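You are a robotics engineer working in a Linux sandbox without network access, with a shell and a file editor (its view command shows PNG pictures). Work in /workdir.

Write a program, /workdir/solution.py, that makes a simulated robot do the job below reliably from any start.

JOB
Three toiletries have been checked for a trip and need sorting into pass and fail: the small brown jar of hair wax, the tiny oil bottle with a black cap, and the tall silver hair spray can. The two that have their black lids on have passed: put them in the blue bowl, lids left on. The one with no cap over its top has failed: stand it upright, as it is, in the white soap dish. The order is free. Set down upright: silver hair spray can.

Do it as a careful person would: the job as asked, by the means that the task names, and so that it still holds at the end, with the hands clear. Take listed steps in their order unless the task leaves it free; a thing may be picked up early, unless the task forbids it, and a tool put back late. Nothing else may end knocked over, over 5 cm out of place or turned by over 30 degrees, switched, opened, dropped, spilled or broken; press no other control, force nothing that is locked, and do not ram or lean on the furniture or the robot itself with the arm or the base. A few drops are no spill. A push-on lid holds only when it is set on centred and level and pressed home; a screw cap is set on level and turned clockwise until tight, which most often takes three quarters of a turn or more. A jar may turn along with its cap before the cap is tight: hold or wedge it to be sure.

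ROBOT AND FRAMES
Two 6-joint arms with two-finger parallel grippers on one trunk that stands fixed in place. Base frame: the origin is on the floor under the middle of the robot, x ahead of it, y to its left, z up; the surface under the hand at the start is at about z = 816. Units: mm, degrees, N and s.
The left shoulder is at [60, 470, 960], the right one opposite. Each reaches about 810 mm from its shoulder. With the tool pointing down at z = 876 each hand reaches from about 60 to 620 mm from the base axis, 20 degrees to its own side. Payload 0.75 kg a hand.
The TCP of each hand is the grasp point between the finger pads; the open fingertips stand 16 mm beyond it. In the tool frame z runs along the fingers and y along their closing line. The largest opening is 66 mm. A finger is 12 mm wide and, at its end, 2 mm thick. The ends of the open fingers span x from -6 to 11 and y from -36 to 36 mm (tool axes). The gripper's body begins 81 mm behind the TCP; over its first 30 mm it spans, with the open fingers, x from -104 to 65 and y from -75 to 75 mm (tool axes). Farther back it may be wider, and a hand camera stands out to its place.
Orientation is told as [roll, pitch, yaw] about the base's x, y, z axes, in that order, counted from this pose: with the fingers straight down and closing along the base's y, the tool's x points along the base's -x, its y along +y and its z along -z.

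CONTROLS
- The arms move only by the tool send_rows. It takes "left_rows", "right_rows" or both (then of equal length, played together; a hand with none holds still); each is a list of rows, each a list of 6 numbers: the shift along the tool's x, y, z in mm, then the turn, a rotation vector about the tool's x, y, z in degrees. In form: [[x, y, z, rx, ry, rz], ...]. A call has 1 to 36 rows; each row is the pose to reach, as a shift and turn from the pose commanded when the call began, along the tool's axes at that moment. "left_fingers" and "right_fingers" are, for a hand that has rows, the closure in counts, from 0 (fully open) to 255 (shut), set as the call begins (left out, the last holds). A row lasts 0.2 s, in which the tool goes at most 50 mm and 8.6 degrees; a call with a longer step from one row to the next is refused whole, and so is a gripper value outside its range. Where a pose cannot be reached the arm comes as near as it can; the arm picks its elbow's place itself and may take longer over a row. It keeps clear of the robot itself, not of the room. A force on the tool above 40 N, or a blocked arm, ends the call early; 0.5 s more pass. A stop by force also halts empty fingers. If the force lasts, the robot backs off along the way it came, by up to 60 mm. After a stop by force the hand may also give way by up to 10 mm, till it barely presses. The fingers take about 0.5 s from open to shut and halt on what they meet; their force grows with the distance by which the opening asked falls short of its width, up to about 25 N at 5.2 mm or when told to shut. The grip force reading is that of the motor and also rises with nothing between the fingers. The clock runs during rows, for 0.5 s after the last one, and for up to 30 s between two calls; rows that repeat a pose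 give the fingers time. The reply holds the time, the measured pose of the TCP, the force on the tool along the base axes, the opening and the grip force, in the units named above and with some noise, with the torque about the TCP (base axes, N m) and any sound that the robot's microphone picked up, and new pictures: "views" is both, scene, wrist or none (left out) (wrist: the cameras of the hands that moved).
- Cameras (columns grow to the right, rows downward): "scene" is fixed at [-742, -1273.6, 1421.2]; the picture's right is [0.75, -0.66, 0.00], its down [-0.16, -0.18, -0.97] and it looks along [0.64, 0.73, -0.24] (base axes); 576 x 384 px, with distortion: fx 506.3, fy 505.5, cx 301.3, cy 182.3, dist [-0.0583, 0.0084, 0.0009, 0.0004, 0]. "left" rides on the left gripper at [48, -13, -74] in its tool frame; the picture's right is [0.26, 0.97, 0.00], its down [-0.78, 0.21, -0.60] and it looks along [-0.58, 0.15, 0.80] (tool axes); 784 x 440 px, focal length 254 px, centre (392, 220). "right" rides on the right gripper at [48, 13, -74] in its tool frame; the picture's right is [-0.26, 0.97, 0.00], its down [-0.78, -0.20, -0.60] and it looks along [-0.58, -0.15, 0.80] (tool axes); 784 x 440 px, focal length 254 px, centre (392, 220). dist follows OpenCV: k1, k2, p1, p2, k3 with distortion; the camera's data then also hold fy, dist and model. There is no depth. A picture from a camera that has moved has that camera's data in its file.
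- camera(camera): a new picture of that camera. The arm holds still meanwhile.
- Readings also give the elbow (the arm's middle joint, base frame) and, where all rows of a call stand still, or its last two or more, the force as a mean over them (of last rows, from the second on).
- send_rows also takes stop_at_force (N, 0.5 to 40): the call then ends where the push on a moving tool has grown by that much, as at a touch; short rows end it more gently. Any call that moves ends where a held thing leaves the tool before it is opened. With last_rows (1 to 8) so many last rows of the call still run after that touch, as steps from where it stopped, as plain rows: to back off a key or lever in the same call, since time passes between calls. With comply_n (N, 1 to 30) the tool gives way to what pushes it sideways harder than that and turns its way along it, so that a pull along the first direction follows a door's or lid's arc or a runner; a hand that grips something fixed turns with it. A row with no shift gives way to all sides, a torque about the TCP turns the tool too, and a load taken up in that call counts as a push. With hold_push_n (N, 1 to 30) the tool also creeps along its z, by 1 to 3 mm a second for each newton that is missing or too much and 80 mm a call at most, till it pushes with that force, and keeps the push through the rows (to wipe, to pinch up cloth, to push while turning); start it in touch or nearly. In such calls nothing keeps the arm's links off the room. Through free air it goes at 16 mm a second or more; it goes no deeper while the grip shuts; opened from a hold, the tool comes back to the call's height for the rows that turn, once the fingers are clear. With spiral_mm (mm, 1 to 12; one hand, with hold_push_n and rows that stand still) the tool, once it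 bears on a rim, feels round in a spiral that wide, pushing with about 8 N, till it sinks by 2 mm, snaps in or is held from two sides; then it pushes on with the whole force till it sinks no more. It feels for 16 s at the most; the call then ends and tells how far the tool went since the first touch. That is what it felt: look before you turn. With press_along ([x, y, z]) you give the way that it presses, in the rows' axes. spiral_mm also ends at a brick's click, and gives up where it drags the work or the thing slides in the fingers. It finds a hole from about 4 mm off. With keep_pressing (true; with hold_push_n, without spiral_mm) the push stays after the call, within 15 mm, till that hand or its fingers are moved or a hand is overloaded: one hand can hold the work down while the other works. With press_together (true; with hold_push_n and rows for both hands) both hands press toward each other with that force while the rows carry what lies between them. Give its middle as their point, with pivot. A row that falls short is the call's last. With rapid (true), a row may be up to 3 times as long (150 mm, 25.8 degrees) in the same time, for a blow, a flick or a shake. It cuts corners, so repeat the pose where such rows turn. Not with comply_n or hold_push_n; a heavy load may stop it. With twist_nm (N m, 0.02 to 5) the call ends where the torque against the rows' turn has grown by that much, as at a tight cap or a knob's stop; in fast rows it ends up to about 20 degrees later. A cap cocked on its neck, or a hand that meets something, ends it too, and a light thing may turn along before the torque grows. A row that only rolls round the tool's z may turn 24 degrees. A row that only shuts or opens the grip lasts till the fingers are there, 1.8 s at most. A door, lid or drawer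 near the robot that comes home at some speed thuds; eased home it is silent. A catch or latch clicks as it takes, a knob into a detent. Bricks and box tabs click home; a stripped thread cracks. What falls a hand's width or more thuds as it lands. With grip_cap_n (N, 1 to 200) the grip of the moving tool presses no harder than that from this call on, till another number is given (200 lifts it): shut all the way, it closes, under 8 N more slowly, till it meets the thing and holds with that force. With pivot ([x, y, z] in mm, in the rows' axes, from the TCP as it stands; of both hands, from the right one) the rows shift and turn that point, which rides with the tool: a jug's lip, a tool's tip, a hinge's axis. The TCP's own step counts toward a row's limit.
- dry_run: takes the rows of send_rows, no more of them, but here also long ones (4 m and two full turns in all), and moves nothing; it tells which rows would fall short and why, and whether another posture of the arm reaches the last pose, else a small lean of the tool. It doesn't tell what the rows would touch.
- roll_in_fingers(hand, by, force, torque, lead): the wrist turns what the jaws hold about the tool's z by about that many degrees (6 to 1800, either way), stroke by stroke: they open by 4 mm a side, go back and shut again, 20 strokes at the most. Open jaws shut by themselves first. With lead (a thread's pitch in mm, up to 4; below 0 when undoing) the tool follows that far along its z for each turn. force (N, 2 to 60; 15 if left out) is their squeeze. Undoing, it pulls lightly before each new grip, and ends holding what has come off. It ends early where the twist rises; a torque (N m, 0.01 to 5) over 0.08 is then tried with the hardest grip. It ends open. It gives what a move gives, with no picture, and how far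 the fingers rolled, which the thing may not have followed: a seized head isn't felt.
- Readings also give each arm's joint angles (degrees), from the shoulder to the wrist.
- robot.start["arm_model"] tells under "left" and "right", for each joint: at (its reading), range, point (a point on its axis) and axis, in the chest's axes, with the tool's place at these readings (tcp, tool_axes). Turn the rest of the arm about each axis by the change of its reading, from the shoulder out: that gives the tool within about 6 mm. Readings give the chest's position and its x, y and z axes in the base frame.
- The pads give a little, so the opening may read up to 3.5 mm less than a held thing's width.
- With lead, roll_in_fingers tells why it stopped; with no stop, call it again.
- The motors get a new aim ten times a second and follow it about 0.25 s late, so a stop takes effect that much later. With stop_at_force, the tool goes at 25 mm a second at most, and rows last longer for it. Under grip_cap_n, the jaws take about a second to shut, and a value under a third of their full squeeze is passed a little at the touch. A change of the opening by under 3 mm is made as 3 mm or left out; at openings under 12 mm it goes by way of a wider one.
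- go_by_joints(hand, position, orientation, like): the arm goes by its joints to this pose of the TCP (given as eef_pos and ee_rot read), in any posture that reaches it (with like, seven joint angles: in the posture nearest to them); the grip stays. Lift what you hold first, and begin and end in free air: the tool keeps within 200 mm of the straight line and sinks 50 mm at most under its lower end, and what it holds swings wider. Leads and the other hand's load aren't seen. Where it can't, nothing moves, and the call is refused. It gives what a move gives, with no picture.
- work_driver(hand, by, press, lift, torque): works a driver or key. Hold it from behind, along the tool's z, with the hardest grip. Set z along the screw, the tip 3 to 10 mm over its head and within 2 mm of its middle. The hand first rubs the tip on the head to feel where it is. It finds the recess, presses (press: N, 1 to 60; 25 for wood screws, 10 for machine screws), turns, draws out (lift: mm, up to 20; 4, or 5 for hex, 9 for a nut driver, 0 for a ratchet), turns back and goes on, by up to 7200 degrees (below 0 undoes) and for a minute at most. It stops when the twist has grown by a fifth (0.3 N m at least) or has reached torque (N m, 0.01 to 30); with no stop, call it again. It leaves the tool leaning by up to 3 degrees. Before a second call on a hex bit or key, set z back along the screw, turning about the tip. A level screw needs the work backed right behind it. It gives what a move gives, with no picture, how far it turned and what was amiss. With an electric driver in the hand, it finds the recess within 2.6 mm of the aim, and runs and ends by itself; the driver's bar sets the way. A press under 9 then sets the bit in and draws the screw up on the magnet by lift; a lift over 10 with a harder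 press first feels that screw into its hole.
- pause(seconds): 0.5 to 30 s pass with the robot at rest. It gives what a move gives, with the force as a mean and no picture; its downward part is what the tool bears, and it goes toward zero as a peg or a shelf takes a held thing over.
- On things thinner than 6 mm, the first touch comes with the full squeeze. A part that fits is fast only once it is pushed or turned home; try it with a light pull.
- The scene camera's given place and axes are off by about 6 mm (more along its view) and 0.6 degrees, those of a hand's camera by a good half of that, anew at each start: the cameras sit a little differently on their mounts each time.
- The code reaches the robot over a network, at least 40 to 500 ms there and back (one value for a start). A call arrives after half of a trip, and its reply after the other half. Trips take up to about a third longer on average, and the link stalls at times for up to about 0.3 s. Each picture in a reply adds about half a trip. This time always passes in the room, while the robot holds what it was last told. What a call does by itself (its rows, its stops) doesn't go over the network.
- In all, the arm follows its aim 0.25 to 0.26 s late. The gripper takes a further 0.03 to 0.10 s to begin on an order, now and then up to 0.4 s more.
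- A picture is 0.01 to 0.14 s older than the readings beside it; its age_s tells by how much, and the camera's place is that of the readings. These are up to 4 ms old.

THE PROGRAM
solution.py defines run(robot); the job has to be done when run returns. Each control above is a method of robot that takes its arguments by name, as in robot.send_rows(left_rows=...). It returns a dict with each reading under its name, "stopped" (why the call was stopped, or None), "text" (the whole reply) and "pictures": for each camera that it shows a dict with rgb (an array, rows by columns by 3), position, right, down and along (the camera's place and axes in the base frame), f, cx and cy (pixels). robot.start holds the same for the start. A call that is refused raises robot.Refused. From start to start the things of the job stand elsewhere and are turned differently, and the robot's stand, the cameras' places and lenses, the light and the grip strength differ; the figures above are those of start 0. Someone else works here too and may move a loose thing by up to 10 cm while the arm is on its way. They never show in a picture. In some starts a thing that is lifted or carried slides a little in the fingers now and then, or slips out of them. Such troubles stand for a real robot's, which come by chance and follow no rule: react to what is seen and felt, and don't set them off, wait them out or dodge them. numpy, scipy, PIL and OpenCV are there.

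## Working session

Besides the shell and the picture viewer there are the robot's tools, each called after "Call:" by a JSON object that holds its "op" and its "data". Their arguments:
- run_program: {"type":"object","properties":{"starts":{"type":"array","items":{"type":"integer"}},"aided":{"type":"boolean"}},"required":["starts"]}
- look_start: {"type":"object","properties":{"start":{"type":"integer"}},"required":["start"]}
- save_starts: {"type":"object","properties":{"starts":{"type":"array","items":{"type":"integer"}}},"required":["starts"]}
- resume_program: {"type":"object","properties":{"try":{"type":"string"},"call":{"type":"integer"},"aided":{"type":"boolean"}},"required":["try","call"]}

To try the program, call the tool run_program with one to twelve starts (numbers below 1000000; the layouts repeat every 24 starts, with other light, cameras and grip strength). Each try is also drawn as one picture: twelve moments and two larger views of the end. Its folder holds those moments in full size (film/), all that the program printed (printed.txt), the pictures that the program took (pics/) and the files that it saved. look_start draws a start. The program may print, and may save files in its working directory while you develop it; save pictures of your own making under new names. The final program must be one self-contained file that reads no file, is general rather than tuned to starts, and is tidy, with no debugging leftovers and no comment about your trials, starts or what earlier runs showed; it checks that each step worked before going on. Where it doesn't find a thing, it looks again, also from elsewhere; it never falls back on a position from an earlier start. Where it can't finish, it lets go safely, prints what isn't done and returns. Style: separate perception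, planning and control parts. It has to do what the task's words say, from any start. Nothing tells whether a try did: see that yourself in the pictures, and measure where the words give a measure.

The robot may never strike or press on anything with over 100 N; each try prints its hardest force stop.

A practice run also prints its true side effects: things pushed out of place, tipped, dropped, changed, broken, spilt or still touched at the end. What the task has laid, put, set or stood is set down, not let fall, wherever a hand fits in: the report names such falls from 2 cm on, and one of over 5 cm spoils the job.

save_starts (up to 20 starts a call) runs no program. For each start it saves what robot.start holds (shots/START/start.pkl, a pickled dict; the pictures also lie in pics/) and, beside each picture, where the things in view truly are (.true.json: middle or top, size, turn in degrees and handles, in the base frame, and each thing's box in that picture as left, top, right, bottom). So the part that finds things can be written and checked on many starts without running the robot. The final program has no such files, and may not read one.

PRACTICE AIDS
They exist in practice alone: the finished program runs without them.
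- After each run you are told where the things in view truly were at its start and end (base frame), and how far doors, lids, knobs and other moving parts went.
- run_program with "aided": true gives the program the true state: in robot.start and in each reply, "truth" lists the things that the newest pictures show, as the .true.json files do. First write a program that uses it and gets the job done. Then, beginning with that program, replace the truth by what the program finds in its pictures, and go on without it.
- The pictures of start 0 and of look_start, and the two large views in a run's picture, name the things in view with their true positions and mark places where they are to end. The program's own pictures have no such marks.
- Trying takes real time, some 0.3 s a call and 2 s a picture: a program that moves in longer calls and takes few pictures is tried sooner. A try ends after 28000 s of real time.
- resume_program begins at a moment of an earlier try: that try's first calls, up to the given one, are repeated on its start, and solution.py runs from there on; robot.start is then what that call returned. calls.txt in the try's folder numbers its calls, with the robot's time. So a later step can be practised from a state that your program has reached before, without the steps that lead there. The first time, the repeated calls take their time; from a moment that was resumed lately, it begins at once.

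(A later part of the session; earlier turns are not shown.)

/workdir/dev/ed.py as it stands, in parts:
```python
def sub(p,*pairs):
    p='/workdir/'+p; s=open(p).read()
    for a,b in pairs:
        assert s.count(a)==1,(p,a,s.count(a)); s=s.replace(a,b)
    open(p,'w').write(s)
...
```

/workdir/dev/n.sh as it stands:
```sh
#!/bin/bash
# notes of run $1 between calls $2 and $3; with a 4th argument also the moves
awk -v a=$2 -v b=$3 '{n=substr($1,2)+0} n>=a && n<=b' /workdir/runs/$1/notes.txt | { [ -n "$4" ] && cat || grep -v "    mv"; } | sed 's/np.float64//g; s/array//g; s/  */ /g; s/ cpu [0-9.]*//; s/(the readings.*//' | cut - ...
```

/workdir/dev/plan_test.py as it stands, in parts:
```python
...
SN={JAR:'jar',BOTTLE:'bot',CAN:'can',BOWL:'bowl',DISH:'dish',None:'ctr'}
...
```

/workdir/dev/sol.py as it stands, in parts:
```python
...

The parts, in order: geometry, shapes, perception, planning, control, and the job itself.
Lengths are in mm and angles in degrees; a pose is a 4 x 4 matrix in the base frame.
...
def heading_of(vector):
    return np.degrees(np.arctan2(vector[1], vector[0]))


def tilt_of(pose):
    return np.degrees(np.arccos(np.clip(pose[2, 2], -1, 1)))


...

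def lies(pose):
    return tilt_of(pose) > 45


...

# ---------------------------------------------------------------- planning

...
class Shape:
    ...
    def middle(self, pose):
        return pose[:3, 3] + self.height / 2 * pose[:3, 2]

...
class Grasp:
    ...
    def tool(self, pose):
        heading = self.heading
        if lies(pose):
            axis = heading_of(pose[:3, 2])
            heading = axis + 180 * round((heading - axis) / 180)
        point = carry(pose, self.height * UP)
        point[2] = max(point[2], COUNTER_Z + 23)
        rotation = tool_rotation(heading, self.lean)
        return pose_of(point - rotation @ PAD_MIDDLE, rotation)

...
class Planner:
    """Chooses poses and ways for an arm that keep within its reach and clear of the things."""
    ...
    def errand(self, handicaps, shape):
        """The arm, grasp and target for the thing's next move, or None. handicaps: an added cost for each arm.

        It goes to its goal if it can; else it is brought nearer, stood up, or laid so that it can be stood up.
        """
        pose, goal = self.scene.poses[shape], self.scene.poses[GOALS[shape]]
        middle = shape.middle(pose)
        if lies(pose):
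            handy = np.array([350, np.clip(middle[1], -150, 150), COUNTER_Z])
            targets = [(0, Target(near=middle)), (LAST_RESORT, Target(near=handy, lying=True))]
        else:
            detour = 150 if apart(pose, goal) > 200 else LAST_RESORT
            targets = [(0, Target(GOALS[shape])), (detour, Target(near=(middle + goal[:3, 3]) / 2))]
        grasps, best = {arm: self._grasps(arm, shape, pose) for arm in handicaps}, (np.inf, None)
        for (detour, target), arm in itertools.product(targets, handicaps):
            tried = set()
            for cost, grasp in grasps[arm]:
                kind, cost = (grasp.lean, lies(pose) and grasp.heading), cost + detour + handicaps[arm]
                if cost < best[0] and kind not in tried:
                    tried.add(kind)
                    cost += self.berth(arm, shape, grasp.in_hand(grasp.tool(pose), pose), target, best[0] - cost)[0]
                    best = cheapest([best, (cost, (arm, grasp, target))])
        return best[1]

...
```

Call:
{"op": "run_program", "data": {"starts": [729,742,977,1213,1455,1466], "aided": true}}

```text
start 729: the program ran to its end; ended at 525 s after 252 calls; force stops 0; side effects: none; picture: runs/015_start729/film.png
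truly, at the start (base frame, mm): hair wax tin middle [330.0, 19.0, 850.0], turned -90.0 degrees; small plastic bowl middle [384.0, -181.0, 852.0], turned -89.0 degrees; oil dropper bottle middle [290.0, 99.0, 856.0], turned -90.0 degrees; hair spray can middle [375.0, 219.0, 910.0], turned 102.0 degrees; soap dish top [370.0, 352.0, 826.0], turned -60.0 degrees; spray button middle [375.0, 219.0, 1013.0], slid to -0.0 (shut 0.0, open 3.0); wax tin lid middle [330.0, 19.0, 880.0], turned -90.0 degrees; lid middle [290.0, 99.0, 890.0], turned -90.0 degrees; pumice stone middle [440.0, 29.0, 833.0], turned -90.0 degrees; soap dish middle [370.0, 352.0, 828.0], turned -60.0 degrees
truly, at the end (base frame, mm): hair wax tin middle [396.0, -172.0, 857.0], turned -108.0 degrees; small plastic bowl middle [385.0, -182.0, 852.0], turned -90.0 degrees; oil dropper bottle middle [365.0, -200.0, 864.0], turned -141.0 degrees; hair spray can middle [370.0, 352.0, 919.0], turned 119.0 degrees; spray button middle [370.0, 352.0, 1022.0], slid to -0.0 (shut 0.0, open 3.0); soap dish middle [370.0, 352.0, 828.0], turned -60.0 degrees; lid middle [364.0, -199.0, 898.0], turned -141.0 degrees; wax tin lid middle [396.0, -172.0, 887.0], turned -108.0 degrees; toothbrush middle [530.0, -550.0, 824.0], turned -95.0 degrees; sponge middle [580.0, 470.0, 832.0]
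truly, parts that move: spray button slides from 0 (shut) to 3 (open) mm: -0 at the start, -0 to -0 on the way, -0 at the end; drain stopper slides from 0 (shut) to 11 (open) mm: -0 at the start, -0 to -0 on the way, -0 at the end; right cupboard door turns from 0 (shut) to 95 (open) degrees: 0 at the start, 0 to 0 on the way, 0 at the end; left cupboard door turns from 0 (shut) to 95 (open) degrees: 0 at the start, 0 to 0 on the way, 0 at the end
Setback: the oil bottle has slid in the fingers.
Setback: own drop.
Done: the hair wax jar in the blue bowl.
Done: the oil bottle in the blue bowl.
Done: the hair spray can in the soap dish.

start 742: the program ran to its end; ended at 459 s after 161 calls; force stops 0; side effects: none; picture: runs/015_start742/film.png
truly, at the start (base frame, mm): hair wax tin middle [294.0, -40.0, 850.0], turned -90.0 degrees; small plastic bowl middle [339.0, -214.0, 852.0], turned -146.0 degrees; oil dropper bottle middle [254.0, 40.0, 856.0], turned -90.0 degrees; hair spray can middle [385.0, 58.0, 910.0], turned -18.0 degrees; soap dish top [413.0, 332.0, 826.0], turned 42.0 degrees; spray button middle [385.0, 58.0, 1013.0], slid to -0.0 (shut 0.0, open 3.0); lid middle [254.0, 40.0, 890.0], turned -90.0 degrees; wax tin lid middle [294.0, -40.0, 880.0], turned -90.0 degrees; pumice stone middle [404.0, -30.0, 833.0], turned -90.0 degrees; soap dish middle [413.0, 332.0, 828.0], turned 42.0 degrees
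truly, at the end (base frame, mm): hair wax tin middle [348.0, -205.0, 857.0], turned -33.0 degrees; small plastic bowl middle [339.0, -214.0, 852.0], turned -146.0 degrees; oil dropper bottle middle [89.0, -693.0, 16.0], turned 71.0 degrees; hair spray can middle [414.0, 331.0, 919.0], turned 12.0 degrees; spray button middle [414.0, 331.0, 1022.0], slid to -0.0 (shut 0.0, open 3.0); wax tin lid middle [348.0, -205.0, 887.0], turned -33.0 degrees; soap dish middle [413.0, 332.0, 828.0], turned 42.0 degrees; toothbrush middle [530.0, -550.0, 824.0], turned -95.0 degrees; sponge middle [580.0, 470.0, 832.0]; nail brush middle [580.0, 580.0, 833.0], turned -5.0 degrees; toothbrush middle [600.0, -540.0, 824.0], turned -86.0 degrees
truly, parts that move: spray button slides from 0 (shut) to 3 (open) mm: -0 at the start, -0 to -0 on the way, -0 at the end; soap pump slides from 0 (shut) to 15 (open) mm: -0 at the start, -0 to -0 on the way, -0 at the end; right cupboard door turns from 0 (shut) to 95 (open) degrees: 0 at the start, 0 to 0 on the way, 0 at the end; left cupboard door turns from 0 (shut) to 95 (open) degrees: 0 at the start, 0 to 0 on the way, 0 at the end
Setback: own drop.
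Setback: the oil bottle is nowhere to be seen.
Done: the hair wax jar in the blue bowl.
NOT DONE: the oil bottle in the blue bowl.
Done: the hair spray can in the soap dish.

start 977: the program ran to its end; ended at 511 s after 212 calls; force stops 0; side effects: none; picture: runs/015_start977/film.png
truly, at the start (base frame, mm): hair wax tin middle [330.0, 11.0, 850.0], turned -90.0 degrees; small plastic bowl middle [346.0, -216.0, 852.0], turned 165.0 degrees; oil dropper bottle middle [290.0, 91.0, 856.0], turned -90.0 degrees; hair spray can middle [289.0, 158.0, 910.0], turned -98.0 degrees; soap dish top [434.0, 203.0, 826.0], turned -33.0 degrees; spray button middle [289.0, 158.0, 1013.0], slid to -0.0 (shut 0.0, open 3.0); lid middle [290.0, 91.0, 890.0], turned -90.0 degrees; wax tin lid middle [330.0, 11.0, 880.0], turned -90.0 degrees; soap dish middle [434.0, 203.0, 828.0], turned -33.0 degrees; pumice stone middle [440.0, 21.0, 833.0], turned -90.0 degrees
truly, at the end (base frame, mm): hair wax tin middle [354.0, -211.0, 857.0], turned -112.0 degrees; small plastic bowl middle [343.0, -220.0, 852.0], turned 163.0 degrees; oil dropper bottle middle [320.0, -235.0, 864.0], turned -125.0 degrees; hair spray can middle [436.0, 204.0, 919.0], turned -39.0 degrees; soap dish top [434.0, 203.0, 826.0], turned -32.0 degrees; spray button middle [436.0, 204.0, 1022.0], slid to -0.0 (shut 0.0, open 3.0); lid middle [320.0, -234.0, 898.0], turned -125.0 degrees; wax tin lid middle [354.0, -211.0, 887.0], turned -112.0 degrees; soap dish middle [434.0, 203.0, 828.0], turned -32.0 degrees; toothbrush middle [530.0, -550.0, 824.0], turned -95.0 degrees; sponge middle [596.0, 488.0, 832.0]; nail brush middle [580.0, 580.0, 833.0], turned -5.0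 degrees; toothbrush middle [600.0, -540.0, 824.0], turned -86.0 degrees
truly, parts that move: spray button slides from 0 (shut) to 3 (open) mm: -0 at the start, -0 to -0 on the way, -0 at the end; soap pump slides from 0 (shut) to 15 (open) mm: -0 at the start, -0 to -0 on the way, -0 at the end; spray bottle trigger turns from 0 (shut) to 20 (open) degrees: -0 at the start, -0 to -0 on the way, -0 at the end; right cupboard door turns from 0 (shut) to 95 (open) degrees: 0 at the start, 0 to 0 on the way, 0 at the end; left cupboard door turns from 0 (shut) to 95 (open) degrees: 0 at the start, 0 to 0 on the way, 0 at the end
Setback: own drop.
Done: the hair wax jar in the blue bowl.
Done: the oil bottle in the blue bowl.
Done: the hair spray can in the soap dish.

start 1213: the program ran to its end; ended at 253 s after 117 calls; force stops 0; side effects: none; picture: runs/015_start1213/film.png
truly, at the start (base frame, mm): hair wax tin middle [330.0, 24.0, 850.0], turned -90.0 degrees; small plastic bowl middle [333.0, -187.0, 852.0], turned -87.0 degrees; oil dropper bottle middle [290.0, 104.0, 856.0], turned -90.0 degrees; hair spray can middle [280.0, 181.0, 910.0], turned -143.0 degrees; soap dish top [347.0, 339.0, 826.0], turned -71.0 degrees; spray button middle [280.0, 181.0, 1013.0], slid to -0.0 (shut 0.0, open 3.0); wax tin lid middle [330.0, 24.0, 880.0], turned -90.0 degrees; lid middle [290.0, 104.0, 890.0], turned -90.0 degrees; pumice stone middle [440.0, 34.0, 833.0], turned -90.0 degrees; soap dish middle [347.0, 339.0, 828.0], turned -71.0 degrees; sponge middle [580.0, 470.0, 832.0]
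truly, at the end (base frame, mm): hair wax tin middle [337.0, -202.0, 854.0], turned -114.0 degrees; small plastic bowl middle [334.0, -192.0, 852.0], turned -89.0 degrees; oil dropper bottle middle [298.0, -166.0, 861.0], turned -50.0 degrees; hair spray can middle [348.0, 339.0, 919.0], turned -114.0 degrees; soap dish top [347.0, 339.0, 826.0], turned -71.0 degrees; spray button middle [348.0, 339.0, 1022.0], slid to -0.0 (shut 0.0, open 3.0); soap dish middle [347.0, 339.0, 828.0], turned -71.0 degrees; wax tin lid middle [353.0, -228.0, 858.0], turned -114.0 degrees; lid middle [273.0, -179.0, 880.0], turned -50.0 degrees; toothbrush middle [530.0, -550.0, 824.0], turned -95.0 degrees; sponge middle [580.0, 470.0, 832.0]; nail brush middle [580.0, 580.0, 833.0], turned -5.0 degrees; toothbrush middle [600.0, -540.0, 824.0], turned -86.0 degrees
truly, parts that move: spray button slides from 0 (shut) to 3 (open) mm: -0 at the start, -0 to -0 on the way, -0 at the end; left cupboard door turns from 0 (shut) to 95 (open) degrees: 0 at the start, 0 to 0 on the way, 0 at the end; right cupboard door turns from 0 (shut) to 95 (open) degrees: 0 at the start, 0 to 0 on the way, 0 at the end
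Setback: own drop.
Done: the hair wax jar in the blue bowl.
Done: the oil bottle in the blue bowl.
Done: the hair spray can in the soap dish.

start 1455: the program ran to its end; ended at 330 s after 126 calls; force stops 0; side effects: essential oil was dropped, not set down; oil dropper bottle was let fall 8 cm into its place; picture: runs/015_start1455/film.png
truly, at the start (base frame, mm): hair wax tin middle [361.0, -90.0, 850.0], turned -90.0 degrees; small plastic bowl middle [402.0, -259.0, 852.0], turned 153.0 degrees; oil dropper bottle middle [321.0, -10.0, 856.0], turned -90.0 degrees; hair spray can middle [417.0, 71.0, 910.0], turned 70.0 degrees; soap dish top [309.0, 293.0, 826.0], turned 1.0 degrees; spray button middle [417.0, 71.0, 1013.0], slid to -0.0 (shut 0.0, open 3.0); lid middle [321.0, -10.0, 890.0], turned -90.0 degrees; wax tin lid middle [361.0, -90.0, 880.0], turned -90.0 degrees; soap dish middle [309.0, 293.0, 828.0], turned 1.0 degrees; pumice stone middle [471.0, -80.0, 833.0], turned -90.0 degrees
truly, at the end (base frame, mm): hair wax tin middle [417.0, -251.0, 857.0], turned -121.0 degrees; small plastic bowl middle [404.0, -258.0, 852.0], turned 153.0 degrees; oil dropper bottle middle [396.0, -287.0, 846.0], turned -118.0 degrees; hair spray can middle [309.0, 293.0, 919.0], turned 82.0 degrees; soap dish top [309.0, 293.0, 826.0], turned 1.0 degrees; spray button middle [309.0, 293.0, 1022.0], slid to -0.0 (shut 0.0, open 3.0); wax tin lid middle [417.0, -251.0, 887.0], turned -121.0 degrees; lid middle [425.0, -305.0, 850.0], turned -118.0 degrees; soap dish middle [309.0, 293.0, 828.0], turned 1.0 degrees; sponge middle [580.0, 420.0, 832.0]; nail brush middle [580.0, 530.0, 833.0], turned -5.0 degrees; toothbrush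 middle [530.0, -600.0, 824.0], turned -95.0 degrees
truly, parts that move: spray button slides from 0 (shut) to 3 (open) mm: -0 at the start, -0 to -0 on the way, -0 at the end; soap pump slides from 0 (shut) to 15 (open) mm: -0 at the start, -0 to -0 on the way, -0 at the end; drain stopper slides from 0 (shut) to 11 (open) mm: -0 at the start, -0 to -0 on the way, -0 at the end; left cupboard door turns from 0 (shut) to 95 (open) degrees: 0 at the start, 0 to 0 on the way, 0 at the end
Setback: own drop.
Setback: the oil bottle is not where it was.
Done: the hair wax jar in the blue bowl.
Done: the oil bottle in the blue bowl.
Done: the hair spray can in the soap dish.

start 1466: the program ran to its end; ended at 262 s after 113 calls; force stops 0; side effects: essential oil was dropped, not set down; oil dropper bottle was let fall 7 cm into its place; picture: runs/015_start1466/film.png
truly, at the start (base frame, mm): hair wax tin middle [330.0, 79.0, 850.0], turned -90.0 degrees; small plastic bowl middle [371.0, -170.0, 852.0], turned 31.0 degrees; oil dropper bottle middle [290.0, 159.0, 856.0], turned -90.0 degrees; hair spray can middle [416.0, 199.0, 910.0], turned 27.0 degrees; soap dish top [375.0, 355.0, 826.0], turned 32.0 degrees; spray button middle [416.0, 199.0, 1013.0], slid to -0.0 (shut 0.0, open 3.0); wax tin lid middle [330.0, 79.0, 880.0], turned -90.0 degrees; lid middle [290.0, 159.0, 890.0], turned -90.0 degrees; pumice stone middle [440.0, 89.0, 833.0], turned -90.0 degrees; soap dish middle [375.0, 355.0, 828.0], turned 32.0 degrees; sponge middle [580.0, 520.0, 832.0]
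truly, at the end (base frame, mm): hair wax tin middle [383.0, -161.0, 857.0], turned -107.0 degrees; small plastic bowl middle [371.0, -169.0, 852.0], turned 31.0 degrees; oil dropper bottle middle [345.0, -210.0, 862.0], turned -127.0 degrees; hair spray can middle [375.0, 355.0, 919.0], turned 44.0 degrees; soap dish top [375.0, 355.0, 826.0], turned 32.0 degrees; spray button middle [375.0, 355.0, 1022.0], slid to -0.0 (shut 0.0, open 3.0); lid middle [335.0, -227.0, 890.0], turned -127.0 degrees; soap dish middle [375.0, 355.0, 828.0], turned 32.0 degrees; wax tin lid middle [383.0, -161.0, 887.0], turned -107.0 degrees; toothbrush middle [530.0, -500.0, 824.0], turned -95.0 degrees; sponge middle [580.0, 520.0, 832.0]; toothbrush middle [600.0, -490.0, 824.0], turned -86.0 degrees
truly, parts that move: spray button slides from 0 (shut) to 3 (open) mm: -0 at the start, -0 to -0 on the way, -0 at the end; soap pump slides from 0 (shut) to 15 (open) mm: -0 at the start, -0 to -0 on the way, -0 at the end; right cupboard door turns from 0 (shut) to 95 (open) degrees: 0 at the start, 0 to 0 on the way, 0 at the end; left cupboard door turns from 0 (shut) to 95 (open) degrees: 0 at the start, 0 to 0 on the way, 0 at the end
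Setback: own drop.
Done: the hair wax jar in the blue bowl.
Done: the oil bottle in the blue bowl.
Done: the hair spray can in the soap dish.
```

```bash
cd /workdir; grep -h -c . /dev/null; for f in runs/0{09,10,11,12,13,14,15}_*/notes.txt; do grep -H "SETBACK.*\(slid\|slipped\)" $f | awk '!s[$1]++' | sed 's/runs.//; s/.notes.txt//' | cut -c1-110; done; echo; bash dev/n.sh 015_start1466 95 113 | head -30;  bash dev/n.sh 015_start1213 55 75 | head -30
```

```text
0
010_start6:[57 116s] SETBACK the hair wax jar has slid in the fingers
011_start19:[57 137s] SETBACK the oil bottle slipped out of the fingers
012_start240:[94 256s] SETBACK the oil bottle has slid in the fingers
012_start240:[161 405s] SETBACK the hair spray can slipped out of the fingers
012_start964:[146 299s] SETBACK the oil bottle has slid in the fingers
013_start736:[23 59s] SETBACK the hair spray can slipped out of the fingers
014_start112:[26 73s] SETBACK the hair spray can has slid in the fingers
014_start113:[25 69s] SETBACK the hair spray can has slid in the fingers
014_start113:[120 263s] SETBACK the oil bottle has slid in the fingers
015_start729:[97 191s] SETBACK the oil bottle has slid in the fingers

[95 217s] SABOTAGE botbowl
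[98 223s] RECOVER
[99 226s] FIND bot
[101 230s] look ['bot'] bot [ 366 -183 838] t39 0.69 e[8 5]
[101 230s] INSPECT jar
[103 240s] look ['jar', 'bowl'] jar [ 395 -153 817] t3 0.89 e[12 7]; bowl [ 382 -167 817] t0 1.00 e[11 2]
[103 240s] INSPECT bot
[105 244s] look ['bot', 'bowl'] bot [ 367 -185 825] t39 0.74 e[10 3]; bowl [ 381 -167 817] t0 1.00 e[10 2]
[105 244s] INSPECT jar
[107 247s] look ['jar', 'bowl'] jar [ 394 -153 823] t5 0.89 e[11 5]; bowl [ 381 -167 817] t0 1.00 e[10 2]
[107 247s] INSPECT bot
[109 251s] look ['bot', 'bowl'] bot [ 368 -184 826] t39 0.78 e[11 3]; bowl [ 381 -167 817] t0 1.00 e[10 2]
[109 251s] INSPECT can
[112 258s] look ['can', 'dish'] can [376 361 829] t0 0.79 e[1 6]; dish [376 361 818] t0 0.85 e[1 6]
[56 115s] look ['bowl'] bowl [ 328 -180 819] t0 0.90 e[-5 7]; held [ 3.2 0. -0.7] tilt 0.2
[56 115s] berth 5 (([ 9.5, 10.3, 0. ]), 47, 0)
[57 119s] SABOTAGE jarbowl
[60 124s] RECOVER
[61 127s] FIND jar
[63 131s] look ['jar'] jar? [301 -40 904] t0 0.00 e[-36 155]; jar~[ 326 -181] 0.42
[65 140s] look ['jar'] jar? [301 -40 904] t0 0.00 e[-36 155]; jar~[ 203 -164] 0.51
[67 149s] look ['jar'] jar [ 315 -164 843] t90 0.55 e[-1 2]
[67 149s] INSPECT jar
[69 158s] look ['jar', 'bowl'] jar [ 316 -162 847] t87 0.80 e[-3 1]; bowl [ 329 -187 817] t0 1.00 e[-4 0]
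[69 158s] PICK right bot h68 L24 z37
[72 170s] look ['bot'] bot [287 109 808] t0 0.92 e[-3 5]
[74 174s] look ['bot'] bot [285 106 812] t0 0.92 e[-5 2]
```

```bash
cd /workdir; for x in "010_start6 57" "011_start19 57" "012_start240 94" "012_start240 161" "012_start964 146" "013_start736 23" "014_start112 26" "014_start113 25" "014_start113 120" "015_start729 97"; do set -- $x; echo "== $x"; bash dev/n.sh $1 $(($2-5)) $2 x | grep -v "berth\|RECOVER\|SET_ASIDE" | sed 's/miss.*dz//' | cut -c1-120 | tail -6; done
```

```text
== 010_start6 57
[54 109s] mv r pick [325 45 866]  7.4 w 51.0 Fz -9.5
[55 110s] look [] held [ 3. 0.3 -0.7] tilt 0.8
[55 110s] APPROACH right ('bowl', None, False)
[56 115s] mv r travel [199 -64 940]  -0.6 w 52.9 Fz -9.0
[57 116s] look ['bowl'] bot? [284 128 809] t0 0.48 e[-6 6]; bowl? [ 305 -148 816] t0 0.83 e[-5 0]; held [ 3.5 0.3 24.9] 
[57 116s] SETBACK the hair wax jar has slid in the fingers
== 011_start19 57
[53 127s] mv r pick [331 34 852]  -4.0 w 51.0 Fz 1.2
[55 130s] mv r pick [335 39 870]  8.1 w 30.9 Fz -10.1
[56 131s] look [] held [ 8.2 -0. 2.5] tilt 0.2
[56 131s] APPROACH right ('bowl', None, False)
[57 137s] mv r go [ 282 -133 942]  -1.6 w 16.0 Fz -10.2
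[57 137s] SETBACK the oil bottle slipped out of the fingers
== 012_start240 94
[91 246s] mv r pick [253 1 868]  3.4 w 30.6 Fz -10.7
[92 248s] look [] can? [218 264 815] t0 0.18 e[-79 125]; held [ 0.1 -0.4 -0.7] tilt 0.7
[92 248s] APPROACH right ('bowl', None, False)
[93 255s] mv r go [ 268 -169 937]  -0.9 w 22.4 Fz -10.1
[94 256s] look ['bowl'] can? [218 264 815] t0 0.18 e[-79 125]; bowl [ 358 -250 819] t0 0.84 e[ 1 15]; held [-0.3 -0.7 -0
[94 256s] SETBACK the oil bottle has slid in the fingers
== 012_start240 161
[159 401s] mv l pick [281 157 851]  3.2 w 45.3 Fz -2.2
[160 402s] look [] held [-6.9 0.8 -6.7] tilt 87.2
[160 402s] PUT left (None, ([296.1, 148.8, 842.3]), False)
[161 405s] STOP stopped in row 6 (left hand): the held thing left the tool; the commanded pose is now the measured one
[161 405s] mv l go [295 148 959]  23.3 w 0.0 Fz -0.3
[161 405s] SETBACK the hair spray can slipped out of the fingers
== 012_start964 146
[143 291s] mv r pick [345 40 870]  8.3 w 30.9 Fz -10.0
[144 292s] look [] held [ 7.3 -0. 0.9] tilt 0.3
[144 292s] APPROACH right ('bowl', None, False)
[145 298s] mv r go [ 393 -140 944]  -1.7 w 22.3 Fz -9.7
[146 299s] look ['bowl'] bowl [ 448 -241 818] t0 0.89 e[-2 -5]; held [7.3 0.1 0.8] tilt 1.1
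[146 299s] SETBACK the oil bottle has slid in the fingers
== 013_start736 23
[21 52s] mv l pick [411 117 961]  2.8 w 45.2 Fz -0.9
[22 53s] look [] held [ 3.2 0.2 -1.2] tilt 0.8
[22 53s] APPROACH left ('dish', None, False)
[23 59s] STOP stopped in row 20 (left hand): the held thing left the tool; the commanded pose is now the measured one
[23 59s] mv l go [204 207 985]  -14.0 w 0.0 Fz -1.1
[23 59s] SETBACK the hair spray can slipped out of the fingers
== 014_start112 26
[23 64s] mv l pick [412 116 963]  3.5 w 45.3 Fz -4.1
[24 65s] look [] held [ 5.9 0.4 -1.7] tilt 1.3
[24 65s] APPROACH left ('dish', None, False)
[25 72s] mv l go [317 396 985]  -1.7 w 45.3 Fz 6.1
[26 73s] look ['dish'] dish [278 288 817] t0 0.81 e[-8 4]; held [ 8.2 -0.1 24.4] tilt 5.2
[26 73s] SETBACK the hair spray can has slid in the fingers
== 014_start113 25
[20 59s] look ['can'] can [289 158 816] t0 0.70 e[-1 0]
[21 61s] mv l settle [ 279 171 1036]  -0.2 w 65.9 Fz 2.9
[22 65s] mv l pick [290 156 949]  -0.1 w 65.9 Fz 6.7
[24 68s] mv l pick [290 155 963]  4.7 w 46.4 Fz -10.2
[25 69s] look [] held [ 8.6 -0.1 7.1] tilt 0.3
[25 69s] SETBACK the hair spray can has slid in the fingers
== 014_start113 120
[117 254s] mv r pick [286 100 872]  8.7 w 30.4 Fz -10.1
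[118 255s] look [] held [ 4.3 -0.1 -0.6] tilt 0.6
[118 255s] APPROACH right ('bowl', None, False)
[119 262s] mv r go [ 290 -107 946]  -3.0 w 30.1 Fz -10.3
[120 263s] look ['bowl'] bowl [ 339 -210 821] t0 1.00 e[-8 5]; held [12.1 0. 20.3] tilt 1.4
[120 263s] SETBACK the oil bottle has slid in the fingers
== 015_start729 97
[94 183s] mv r pick [295 115 870]  6.1 w 30.2 Fz -10.1
[95 184s] look [] held [5.5 0. 1.7] tilt 1.2
[95 184s] APPROACH right ('bowl', None, False)
[96 190s] mv r go [308 -80 939]  -1.3 w 26.2 Fz -10.5
[97 191s] look ['bowl'] bowl [ 384 -170 816] t0 1.00 e[-1 11]; held [14.1 0.1 25.8] tilt 7.8
[97 191s] SETBACK the oil bottle has slid in the fingers
```

```bash
cd /workdir; python3 - <<'E'
import sys; sys.path.insert(0,'dev')
from ed import *
sub('src/15_linkage.py',('---------------------------------------------------------------- planning','---------------------------------------------------------------- kinematics'))
sub('src/10_geometry.py',('The parts, in order: geometry, shapes, perception, planning, control, and the job itself.','The parts, in order: geometry, kinematics, shapes, perception, planning, control, and the job itself.'),
('''def lies(pose):
    return tilt_of(pose) > 45
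''','''def leans(pose):
    return tilt_of(pose) > 15


def lies(pose):
    return tilt_of(pose) > 45
'''))
sub('src/40_planning.py',('''        heading = self.heading
        if lies(pose):
''','''        heading = self.heading
        if leans(pose):
'''),('''        if lies(pose):
            heights = np.arange''','''        if leans(pose):
            heights = np.arange'''),("kind, cost = (grasp.lean, lies(pose) and grasp.heading)","kind, cost = (grasp.lean, leans(pose) and grasp.heading)"))
E
python3 dev/build.py; awk 'length>120' dev/sol.py | wc -l; awk 'length>125 {print FILENAME": "FNR": "length}' src/*.py | head -40; python3 -m pyflakes dev/sol.py 2>&1 | head; python3 - <<'E'
import ast,re
src=open('/workdir/dev/sol.py').read(); t=ast.parse(src); names=set()
for n in ast.walk(t):
    if isinstance(n,(ast.FunctionDef,ast.ClassDef)): names.add(n.name)
    if isinstance(n,ast.Name) and isinstance(n.ctx,ast.Store): names.add(n.id)
    if isinstance(n,ast.Attribute) and isinstance(n.ctx,ast.Store): names.add(n.attr)
    if isinstance(n,ast.arg): names.add(n.arg)
print([n for n in names if len(re.findall(r'\b'+n+r'\b',src))<2])
E
cat dev/mock.py | head -70
```

```text
33
src/15_linkage.py: 21: 129
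src/15_linkage.py: 47: 127
src/20_shapes.py: 142: 126
src/35_scene.py: 288: 131
src/40_planning.py: 178: 132
src/40_planning.py: 182: 129
src/40_planning.py: 207: 129
src/40_planning.py: 231: 126
src/40_planning.py: 247: 127
src/40_planning.py: 262: 137
src/50_control.py: 67: 127
python3.13: No module named pyflakes
[]
"""Kinematic stand-in for logic tests: no pictures, truth plus noise, random troubles."""
from plan_test import *
import sol,traceback,io,contextlib
class World:
    class Refused(Exception): pass
    def __init__(s,k,p):
        s.rng=np.random.default_rng(k); s.p=p; s.job=j=layout(k%24); s.P=dict(j.scene.poses); s.n=0; s.ev=[]
        s.cmd={a.hand:a.reading for a in j.arms}; s.w={h:66. for h in HANDS}; s.held={}
        for a in j.arms: a.robot=s; a.sent=a.reading; a._dead_band=lambda q:(np.zeros(6),np.full(6,1e-3))
    def rest(s,sh,P):
        for g in (BOWL,DISH):
            if apart(pose_of(sh.middle(P)),s.P[g])<g.radius-25: return sh.rested(P,g,s.P[g][:3,3])
        return sh.rested(P)
    def send_rows(s,views=None,**k):
        h='left' if 'left_rows' in k else 'right'; rows=np.array(k[h+'_rows']); s.n+=1; stop=None; F=0
        d=np.diff(np.vstack([np.zeros(6),rows])[:,:3],axis=0); R=turn(np.vstack([np.zeros(3),rows[:,3:]]))
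        assert np.linalg.norm(d,axis=1).max()<50 and max(np.linalg.norm(rotvec_of(a.T@b)) for a,b in zip(R,R[1:]))<8.6,'step'
        T=s.cmd[h]=s.cmd[h]@pose_of(rows[-1,:3],turn(rows[-1,3:]))
        if h+'_fingers' in k:
            s.w[h]=66*(1-k[h+'_fingers']/255); s.held.pop(h,None)
            for sh in GOALS:
                if s.w[h]==0 and sh.distance(carry(np.linalg.inv(s.P[sh]),T[None,:3,3]))[0]<-5: s.w[h]=sh.width; s.held[h]=[sh,np.linalg.inv(T)@s.P[sh]]
        if h in s.held:
            sh,ih=s.held[h]; P=T@ih; up=s.rest(sh,P)[2,3]-P[2,3]
            if up>0: T=shifted(T,up*UP); F=3*up
            s.P[sh]=T@ih
            if up<-5 and len(rows)>3 and s.rng.random()<s.p:
                if s.rng.random()<.5: s.held[h][1]=ih@pose_of(-s.rng.uniform(5,28)*UP); s.ev.append('slide')
                else:
                    del s.held[h]; s.w[h]=0; stop='left the tool'; s.ev.append('drop'+SN[sh]); s.cmd[h]=T
                    for _ in range(99):
                        Q=s.rest(sh,pose_of(P[:3,3]+np.r_[s.rng.normal(0,30,2),0],turn(s.rng.uniform(0,360)*UP)@turn([0,90,0]))); S=carry(Q,sh.surface)
                        if min(o.wall_distance(carry(np.linalg.inv(s.P[o]),S)).min() for o in SHAPES if o is not sh)>0: break
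                    s.P[sh]=Q
        e=Rotation.from_matrix(T[:3,:3]@FINGERS_DOWN).as_euler('xyz',degrees=True)
        return {h+'_eef_pos':T[:3,3],h+'_ee_rot':e,h+'_gripper_width':s.w[h],h+'_force':[0,0,F],'stopped':stop,'text':''}
    def look(s,arm,*wanted,fallen=False):
        sc=s.job.scene
        if s.rng.random()<s.p/6:
            sh=SHAPES[s.rng.integers(5)]; Q=shifted(s.P[sh],s.rng.uniform(30,100)*level(s.rng.uniform(0,360)))
            if sh is not arm.load and not sc.in_goal(sh) and not sc.contents(sh) and 280<Q[0,3]<450 and all(apart(Q,s.P[o])>o.radius+sh.radius+10 for o in SHAPES if o is not sh): s.P[sh]=Q; s.ev.append('move'+SN[sh])
        if arm.load: arm.in_hand=s.held[arm.hand][1]; sc.note(arm.load,arm.pose@arm.in_hand,0)
        for sh in SHAPES:
            if sh is not arm.load: sc.note(sh,shifted(s.P[sh],s.rng.normal(0,.7,3)),.9)
        return True
for k in range(int(sys.argv[1]),int(sys.argv[2])):
    W=World(k,float(sys.argv[3])); j=W.job; j.look=W.look; j.survey=lambda a:None; out=io.StringIO(); t=time.time()
    try:
        with contextlib.redirect_stdout(out): j.do()
    except Exception: traceback.print_exc(limit=-3)
    print(k,len(j.done),W.n,'%.0fs'%(time.time()-t),W.ev,out.getvalue().replace('Setback: ','').replace('the ','').replace('\n',' ')[:200],flush=True)
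```

```bash
cd /workdir; awk 'length>120 {print FILENAME":"FNR": "$0}' src/*.py | sed 's/^src.//'
```

```text
15_linkage.py:21:         bend = np.arccos(np.clip((to_wrist @ to_wrist - self.upper ** 2 - self.fore ** 2) / (2 * self.upper * self.fore), -1, 1))
15_linkage.py:32:         position = self.upper * self._forearm(swing, rise)[:, 2] + self.fore * forearm[:, 2] + self.hand * rotation[:, 2]
15_linkage.py:47:         """Degrees left to the nearest limit of a joint. The elbow stays well bent: a stretched arm reads friction as force."""
20_shapes.py:142:         return np.hypot(np.hypot(points[:, :1], points[:, 1:2]) - radii, points[:, 2:] - self.floor_at(radii)).min(axis=1) - 2
20_shapes.py:179:         here, ahead = (np.c_[[np.interp(np.arange(0, way[-1] - 1, step) + k, way, c) for c in rim.T]].T for k in (0, 0.5))
30_perception.py:202:             step = np.linalg.solve((slopes.T * trust) @ slopes + stiffness, slopes.T @ (trust * way) - stiffness @ change)
30_perception.py:212:     edges = [(FINGER_EDGE[i] * [1, side, 1], FINGER_EDGE[i + 1] * [1, side, 1], side) for side in (-1, 1) for i in range(3)]
30_perception.py:226:     found, share = fit_outline(view, outline, "dark", tool, [4, 4, 4, 0.2, 0.2, 0.2], mount[:3, 3], (3, 2, 1.5, 1), start)
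30_perception.py:273:         frames = np.stack([cos * axes[0] + sin * axes[1], cos * axes[1] - sin * axes[0], np.ones_like(cos) * axes[2]], 1)
30_perception.py:276:         direction = np.rint(np.arctan2(across[..., 1], across[..., 0]) * (DIRECTIONS / np.pi)).astype(np.intp) % DIRECTIONS
30_perception.py:289:     """A fitted pose, how well the outline in view agrees, how much of it is in view, and what that is worth as proof."""
30_perception.py:307:         return ramp(((view.colours["ground"][row, column] * shown).sum(axis=1) + 0.5) / (shown.sum(axis=1) + 1), 0.0, 0.45)
30_perception.py:311:         return np.min([bare([along * axis + side * out * np.cross(axis, UP) for along in (-50, 0, 50) for out in (45, 65)])
35_scene.py:107:     sightings = [sighting for pose in places for sighting in find_lying(view, shape, pose, 0.3 * shape.height, (0, 180))]
35_scene.py:164:     """Where the things were last, how far that is trusted, where else they may be, and where the counter is not bare."""
35_scene.py:259:         found = sorted((sighting for sighting in found if sighting.worth > FAINT and not self._taken(shape, sighting.pose)),
35_scene.py:288:         return any(other.distance(carry(np.linalg.inv(self.poses[other]), shape.middle(pose)[None]))[0] < min(shape.radius, 25) - 8
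40_planning.py:38:     return [pose_of([x, 55 + 215 * side, z], tool_rotation(0, lean)) for x, z, lean in ((320, 1165, 17), (270, 1180, -3))]
40_planning.py:42:     """Patches that cover the counter, each as points around it: first the one about this point, then by distance from it."""
40_planning.py:95:     """A way to push a lying thing lengthwise with shut fingers: how far toward its top, and the tool's heading and lean."""
40_planning.py:121:     """A way to set a thing down: on what, where from the middle of that, the tool's heading, and how far tipped ahead."""
40_planning.py:132:         return shape.rested(pose_of(base + self.offset - shape.height / 2 * rotation[:, 2], rotation), self.support, base)
40_planning.py:169:         """The arm and the push that best bring a lying thing to where it can be taken, or None. The can's top is spared."""
40_planning.py:178:             for arm, aside, lean in itertools.product(arms if out < 70 and room > 3 else [], range(-90, 91, 15), range(-42, 49, 6)):
40_planning.py:182:                 options.append((cost + 0.4 * (abs(aside) + abs(lean)) + self._strain(arm, tools, points, [shape]), (arm, shove)))
40_planning.py:207:             options = [(0.4 * abs(lean) + abs(height - 0.55 * shape.height), Grasp(heading_of(pose[:3, 2]) + back, lean, height))
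40_planning.py:228:             rooms = [self.scene.room((centre + place + 35 * UP)[None], [shape, BOWL]) - shape.radius for _, place in places]
40_planning.py:231:         rooms = np.minimum(self.scene.clutter_gaps(spots), [self.scene.room(spot[None] + 20 * UP, [shape]) for spot in spots])
40_planning.py:247:         options = sorted(((cost - least + more, offset, aside, tip) for cost, offset in offsets for more, aside, tip in turns),
40_planning.py:262:                 if self.scene.room(solid, [shape, target.support]) > 1 and (target.support or self.scene.clutter_gaps(solid).min() > 10):
50_control.py:67:                         self.linkage.pose(first + part * (last - first) + self.calibration.offsets)[:3, :3]) for part in parts]
60_job.py:17:         """Takes a picture and learns from it about the arm, its load and the scene; tells if it shows what is wanted."""
60_job.py:243:         """Makes the next move with this thing, and looks at what came of it. What fell into its goal is set down anew."""
```

```bash
cd /workdir; (timeout 500 python3 dev/mock.py 0 6 0.1 2>&1 | cut -c1-260 > /tmp/a.txt & timeout 500 python3 dev/mock.py 6 14 0.1 2>&1 | cut -c1-260 > /tmp/b.txt; wait); cat /tmp/a.txt /tmp/b.txt
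```

```text
0 3 80 7s ['slide'] 
1 3 116 24s ['dropjar'] hair wax jar slipped out of fingers. 
2 3 180 19s ['dropbot', 'slide'] oil bottle slipped out of fingers. 
3 2 327 299s ['dropjar', 'slide'] hair wax jar slipped out of fingers. there is no way to take hair wax jar. 
4 3 84 8s [] 
5 3 81 10s [] 
6 3 82 12s [] 
7 3 83 14s ['slide'] 
8 3 104 12s ['slide', 'slide'] hair wax jar has slid in fingers. 
9 3 146 25s ['dropbot', 'slide', 'slide'] oil bottle slipped out of fingers. 
10 3 83 10s [] 
11 3 84 12s [] 
12 3 84 11s [] 
13 3 84 12s ['slide'] 
```

```bash
cd /workdir; cat > dev/mock3.py <<'E'
import sys
src=open('/workdir/dev/mock.py').read().replace("for k in range(int(sys.argv[1])","""_e=Planner.errand;_s=Planner.shove
def e(self,h,sh):
    r=_e(self,h,sh); P=self.scene.poses[sh]; print('errand',SN[sh],sh.middle(P).round(),'tilt %.0f head %.0f'%(tilt_of(P),heading_of(P[:3,2])),r and (r[0].hand,r[1],SN[r[2].support],r[2].lying),{SN[k]:v[:2,3].round().tolist() for k,v in self.scene.poses.items() if k is not sh},file=sys.stderr); return r
def s_(self,a,sh):
    r=_s(self,a,sh); print('shove',r and r[1],file=sys.stderr); return r
Planner.errand=e;Planner.shove=s_
for k in range(int(sys.argv[1])""")
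exec(src)
E
timeout 120 python3 dev/mock3.py 3 4 0.1 2>&1 | sed 's/np.float64//g' | cut -c1-260 | head -14
```

```text
errand can [275. 314. 917.] tilt 0 head 0 ('left', Grasp(heading=(-35.98139471309052), lean=12, height=132), 'dish', False) {'jar': [330.0, 81.0], 'bot': [290.0, 161.0], 'bowl': [323.0, -80.0], 'dish': [420.0, 351.0]}
errand jar [328.  82. 853.] tilt 0 head 0 ('right', Grasp(heading=(64.05776231524504), lean=18, height=38), 'bowl', False) {'bot': [290.0, 161.0], 'can': [419.0, 350.0], 'bowl': [323.0, -79.0], 'dish': [421.0, 352.0]}
errand jar [ 282. -108.  900.] tilt 90 head -68 None {'bot': [290.0, 160.0], 'can': [420.0, 350.0], 'bowl': [323.0, -80.0], 'dish': [420.0, 352.0]}
errand jar [ 281. -107.  902.] tilt 90 head -68 None {'bot': [290.0, 163.0], 'can': [420.0, 350.0], 'bowl': [323.0, -80.0], 'dish': [422.0, 351.0]}
shove None
errand bot [290. 161. 857.] tilt 0 head 0 ('left', Grasp(heading=(-53.370544385244116), lean=12, height=37), 'ctr', False) {'jar': [268.0, -72.0], 'can': [420.0, 351.0], 'bowl': [324.0, -81.0], 'dish': [421.0, 350.0]}
errand bot [307.  39. 858.] tilt 0 head 130 ('left', Grasp(heading=(-60.22105737346171), lean=12, height=37), 'ctr', False) {'jar': [267.0, -73.0], 'can': [420.0, 351.0], 'bowl': [323.0, -80.0], 'dish': [420.0, 352.0]}
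errand bot [300.  41. 857.] tilt 0 head 140 ('right', Grasp(heading=(79.8353431510017), lean=12, height=37), 'ctr', False) {'jar': [268.0, -73.0], 'can': [420.0, 351.0], 'bowl': [323.0, -80.0], 'dish': [419.0, 351.0]}
errand bot [300.  41. 857.] tilt 0 head 33 ('left', Grasp(heading=(-60.813411976744725), lean=12, height=37), 'ctr', False) {'jar': [268.0, -73.0], 'can': [421.0, 350.0], 'bowl': [322.0, -80.0], 'dish': [420.0, 352.0]}
errand bot [299.  40. 858.] tilt 0 head 148 ('right', Grasp(heading=(79.86162028635908), lean=12, height=37), 'ctr', False) {'jar': [268.0, -73.0], 'can': [420.0, 350.0], 'bowl': [322.0, -80.0], 'dish': [420.0, 350.0]}
```

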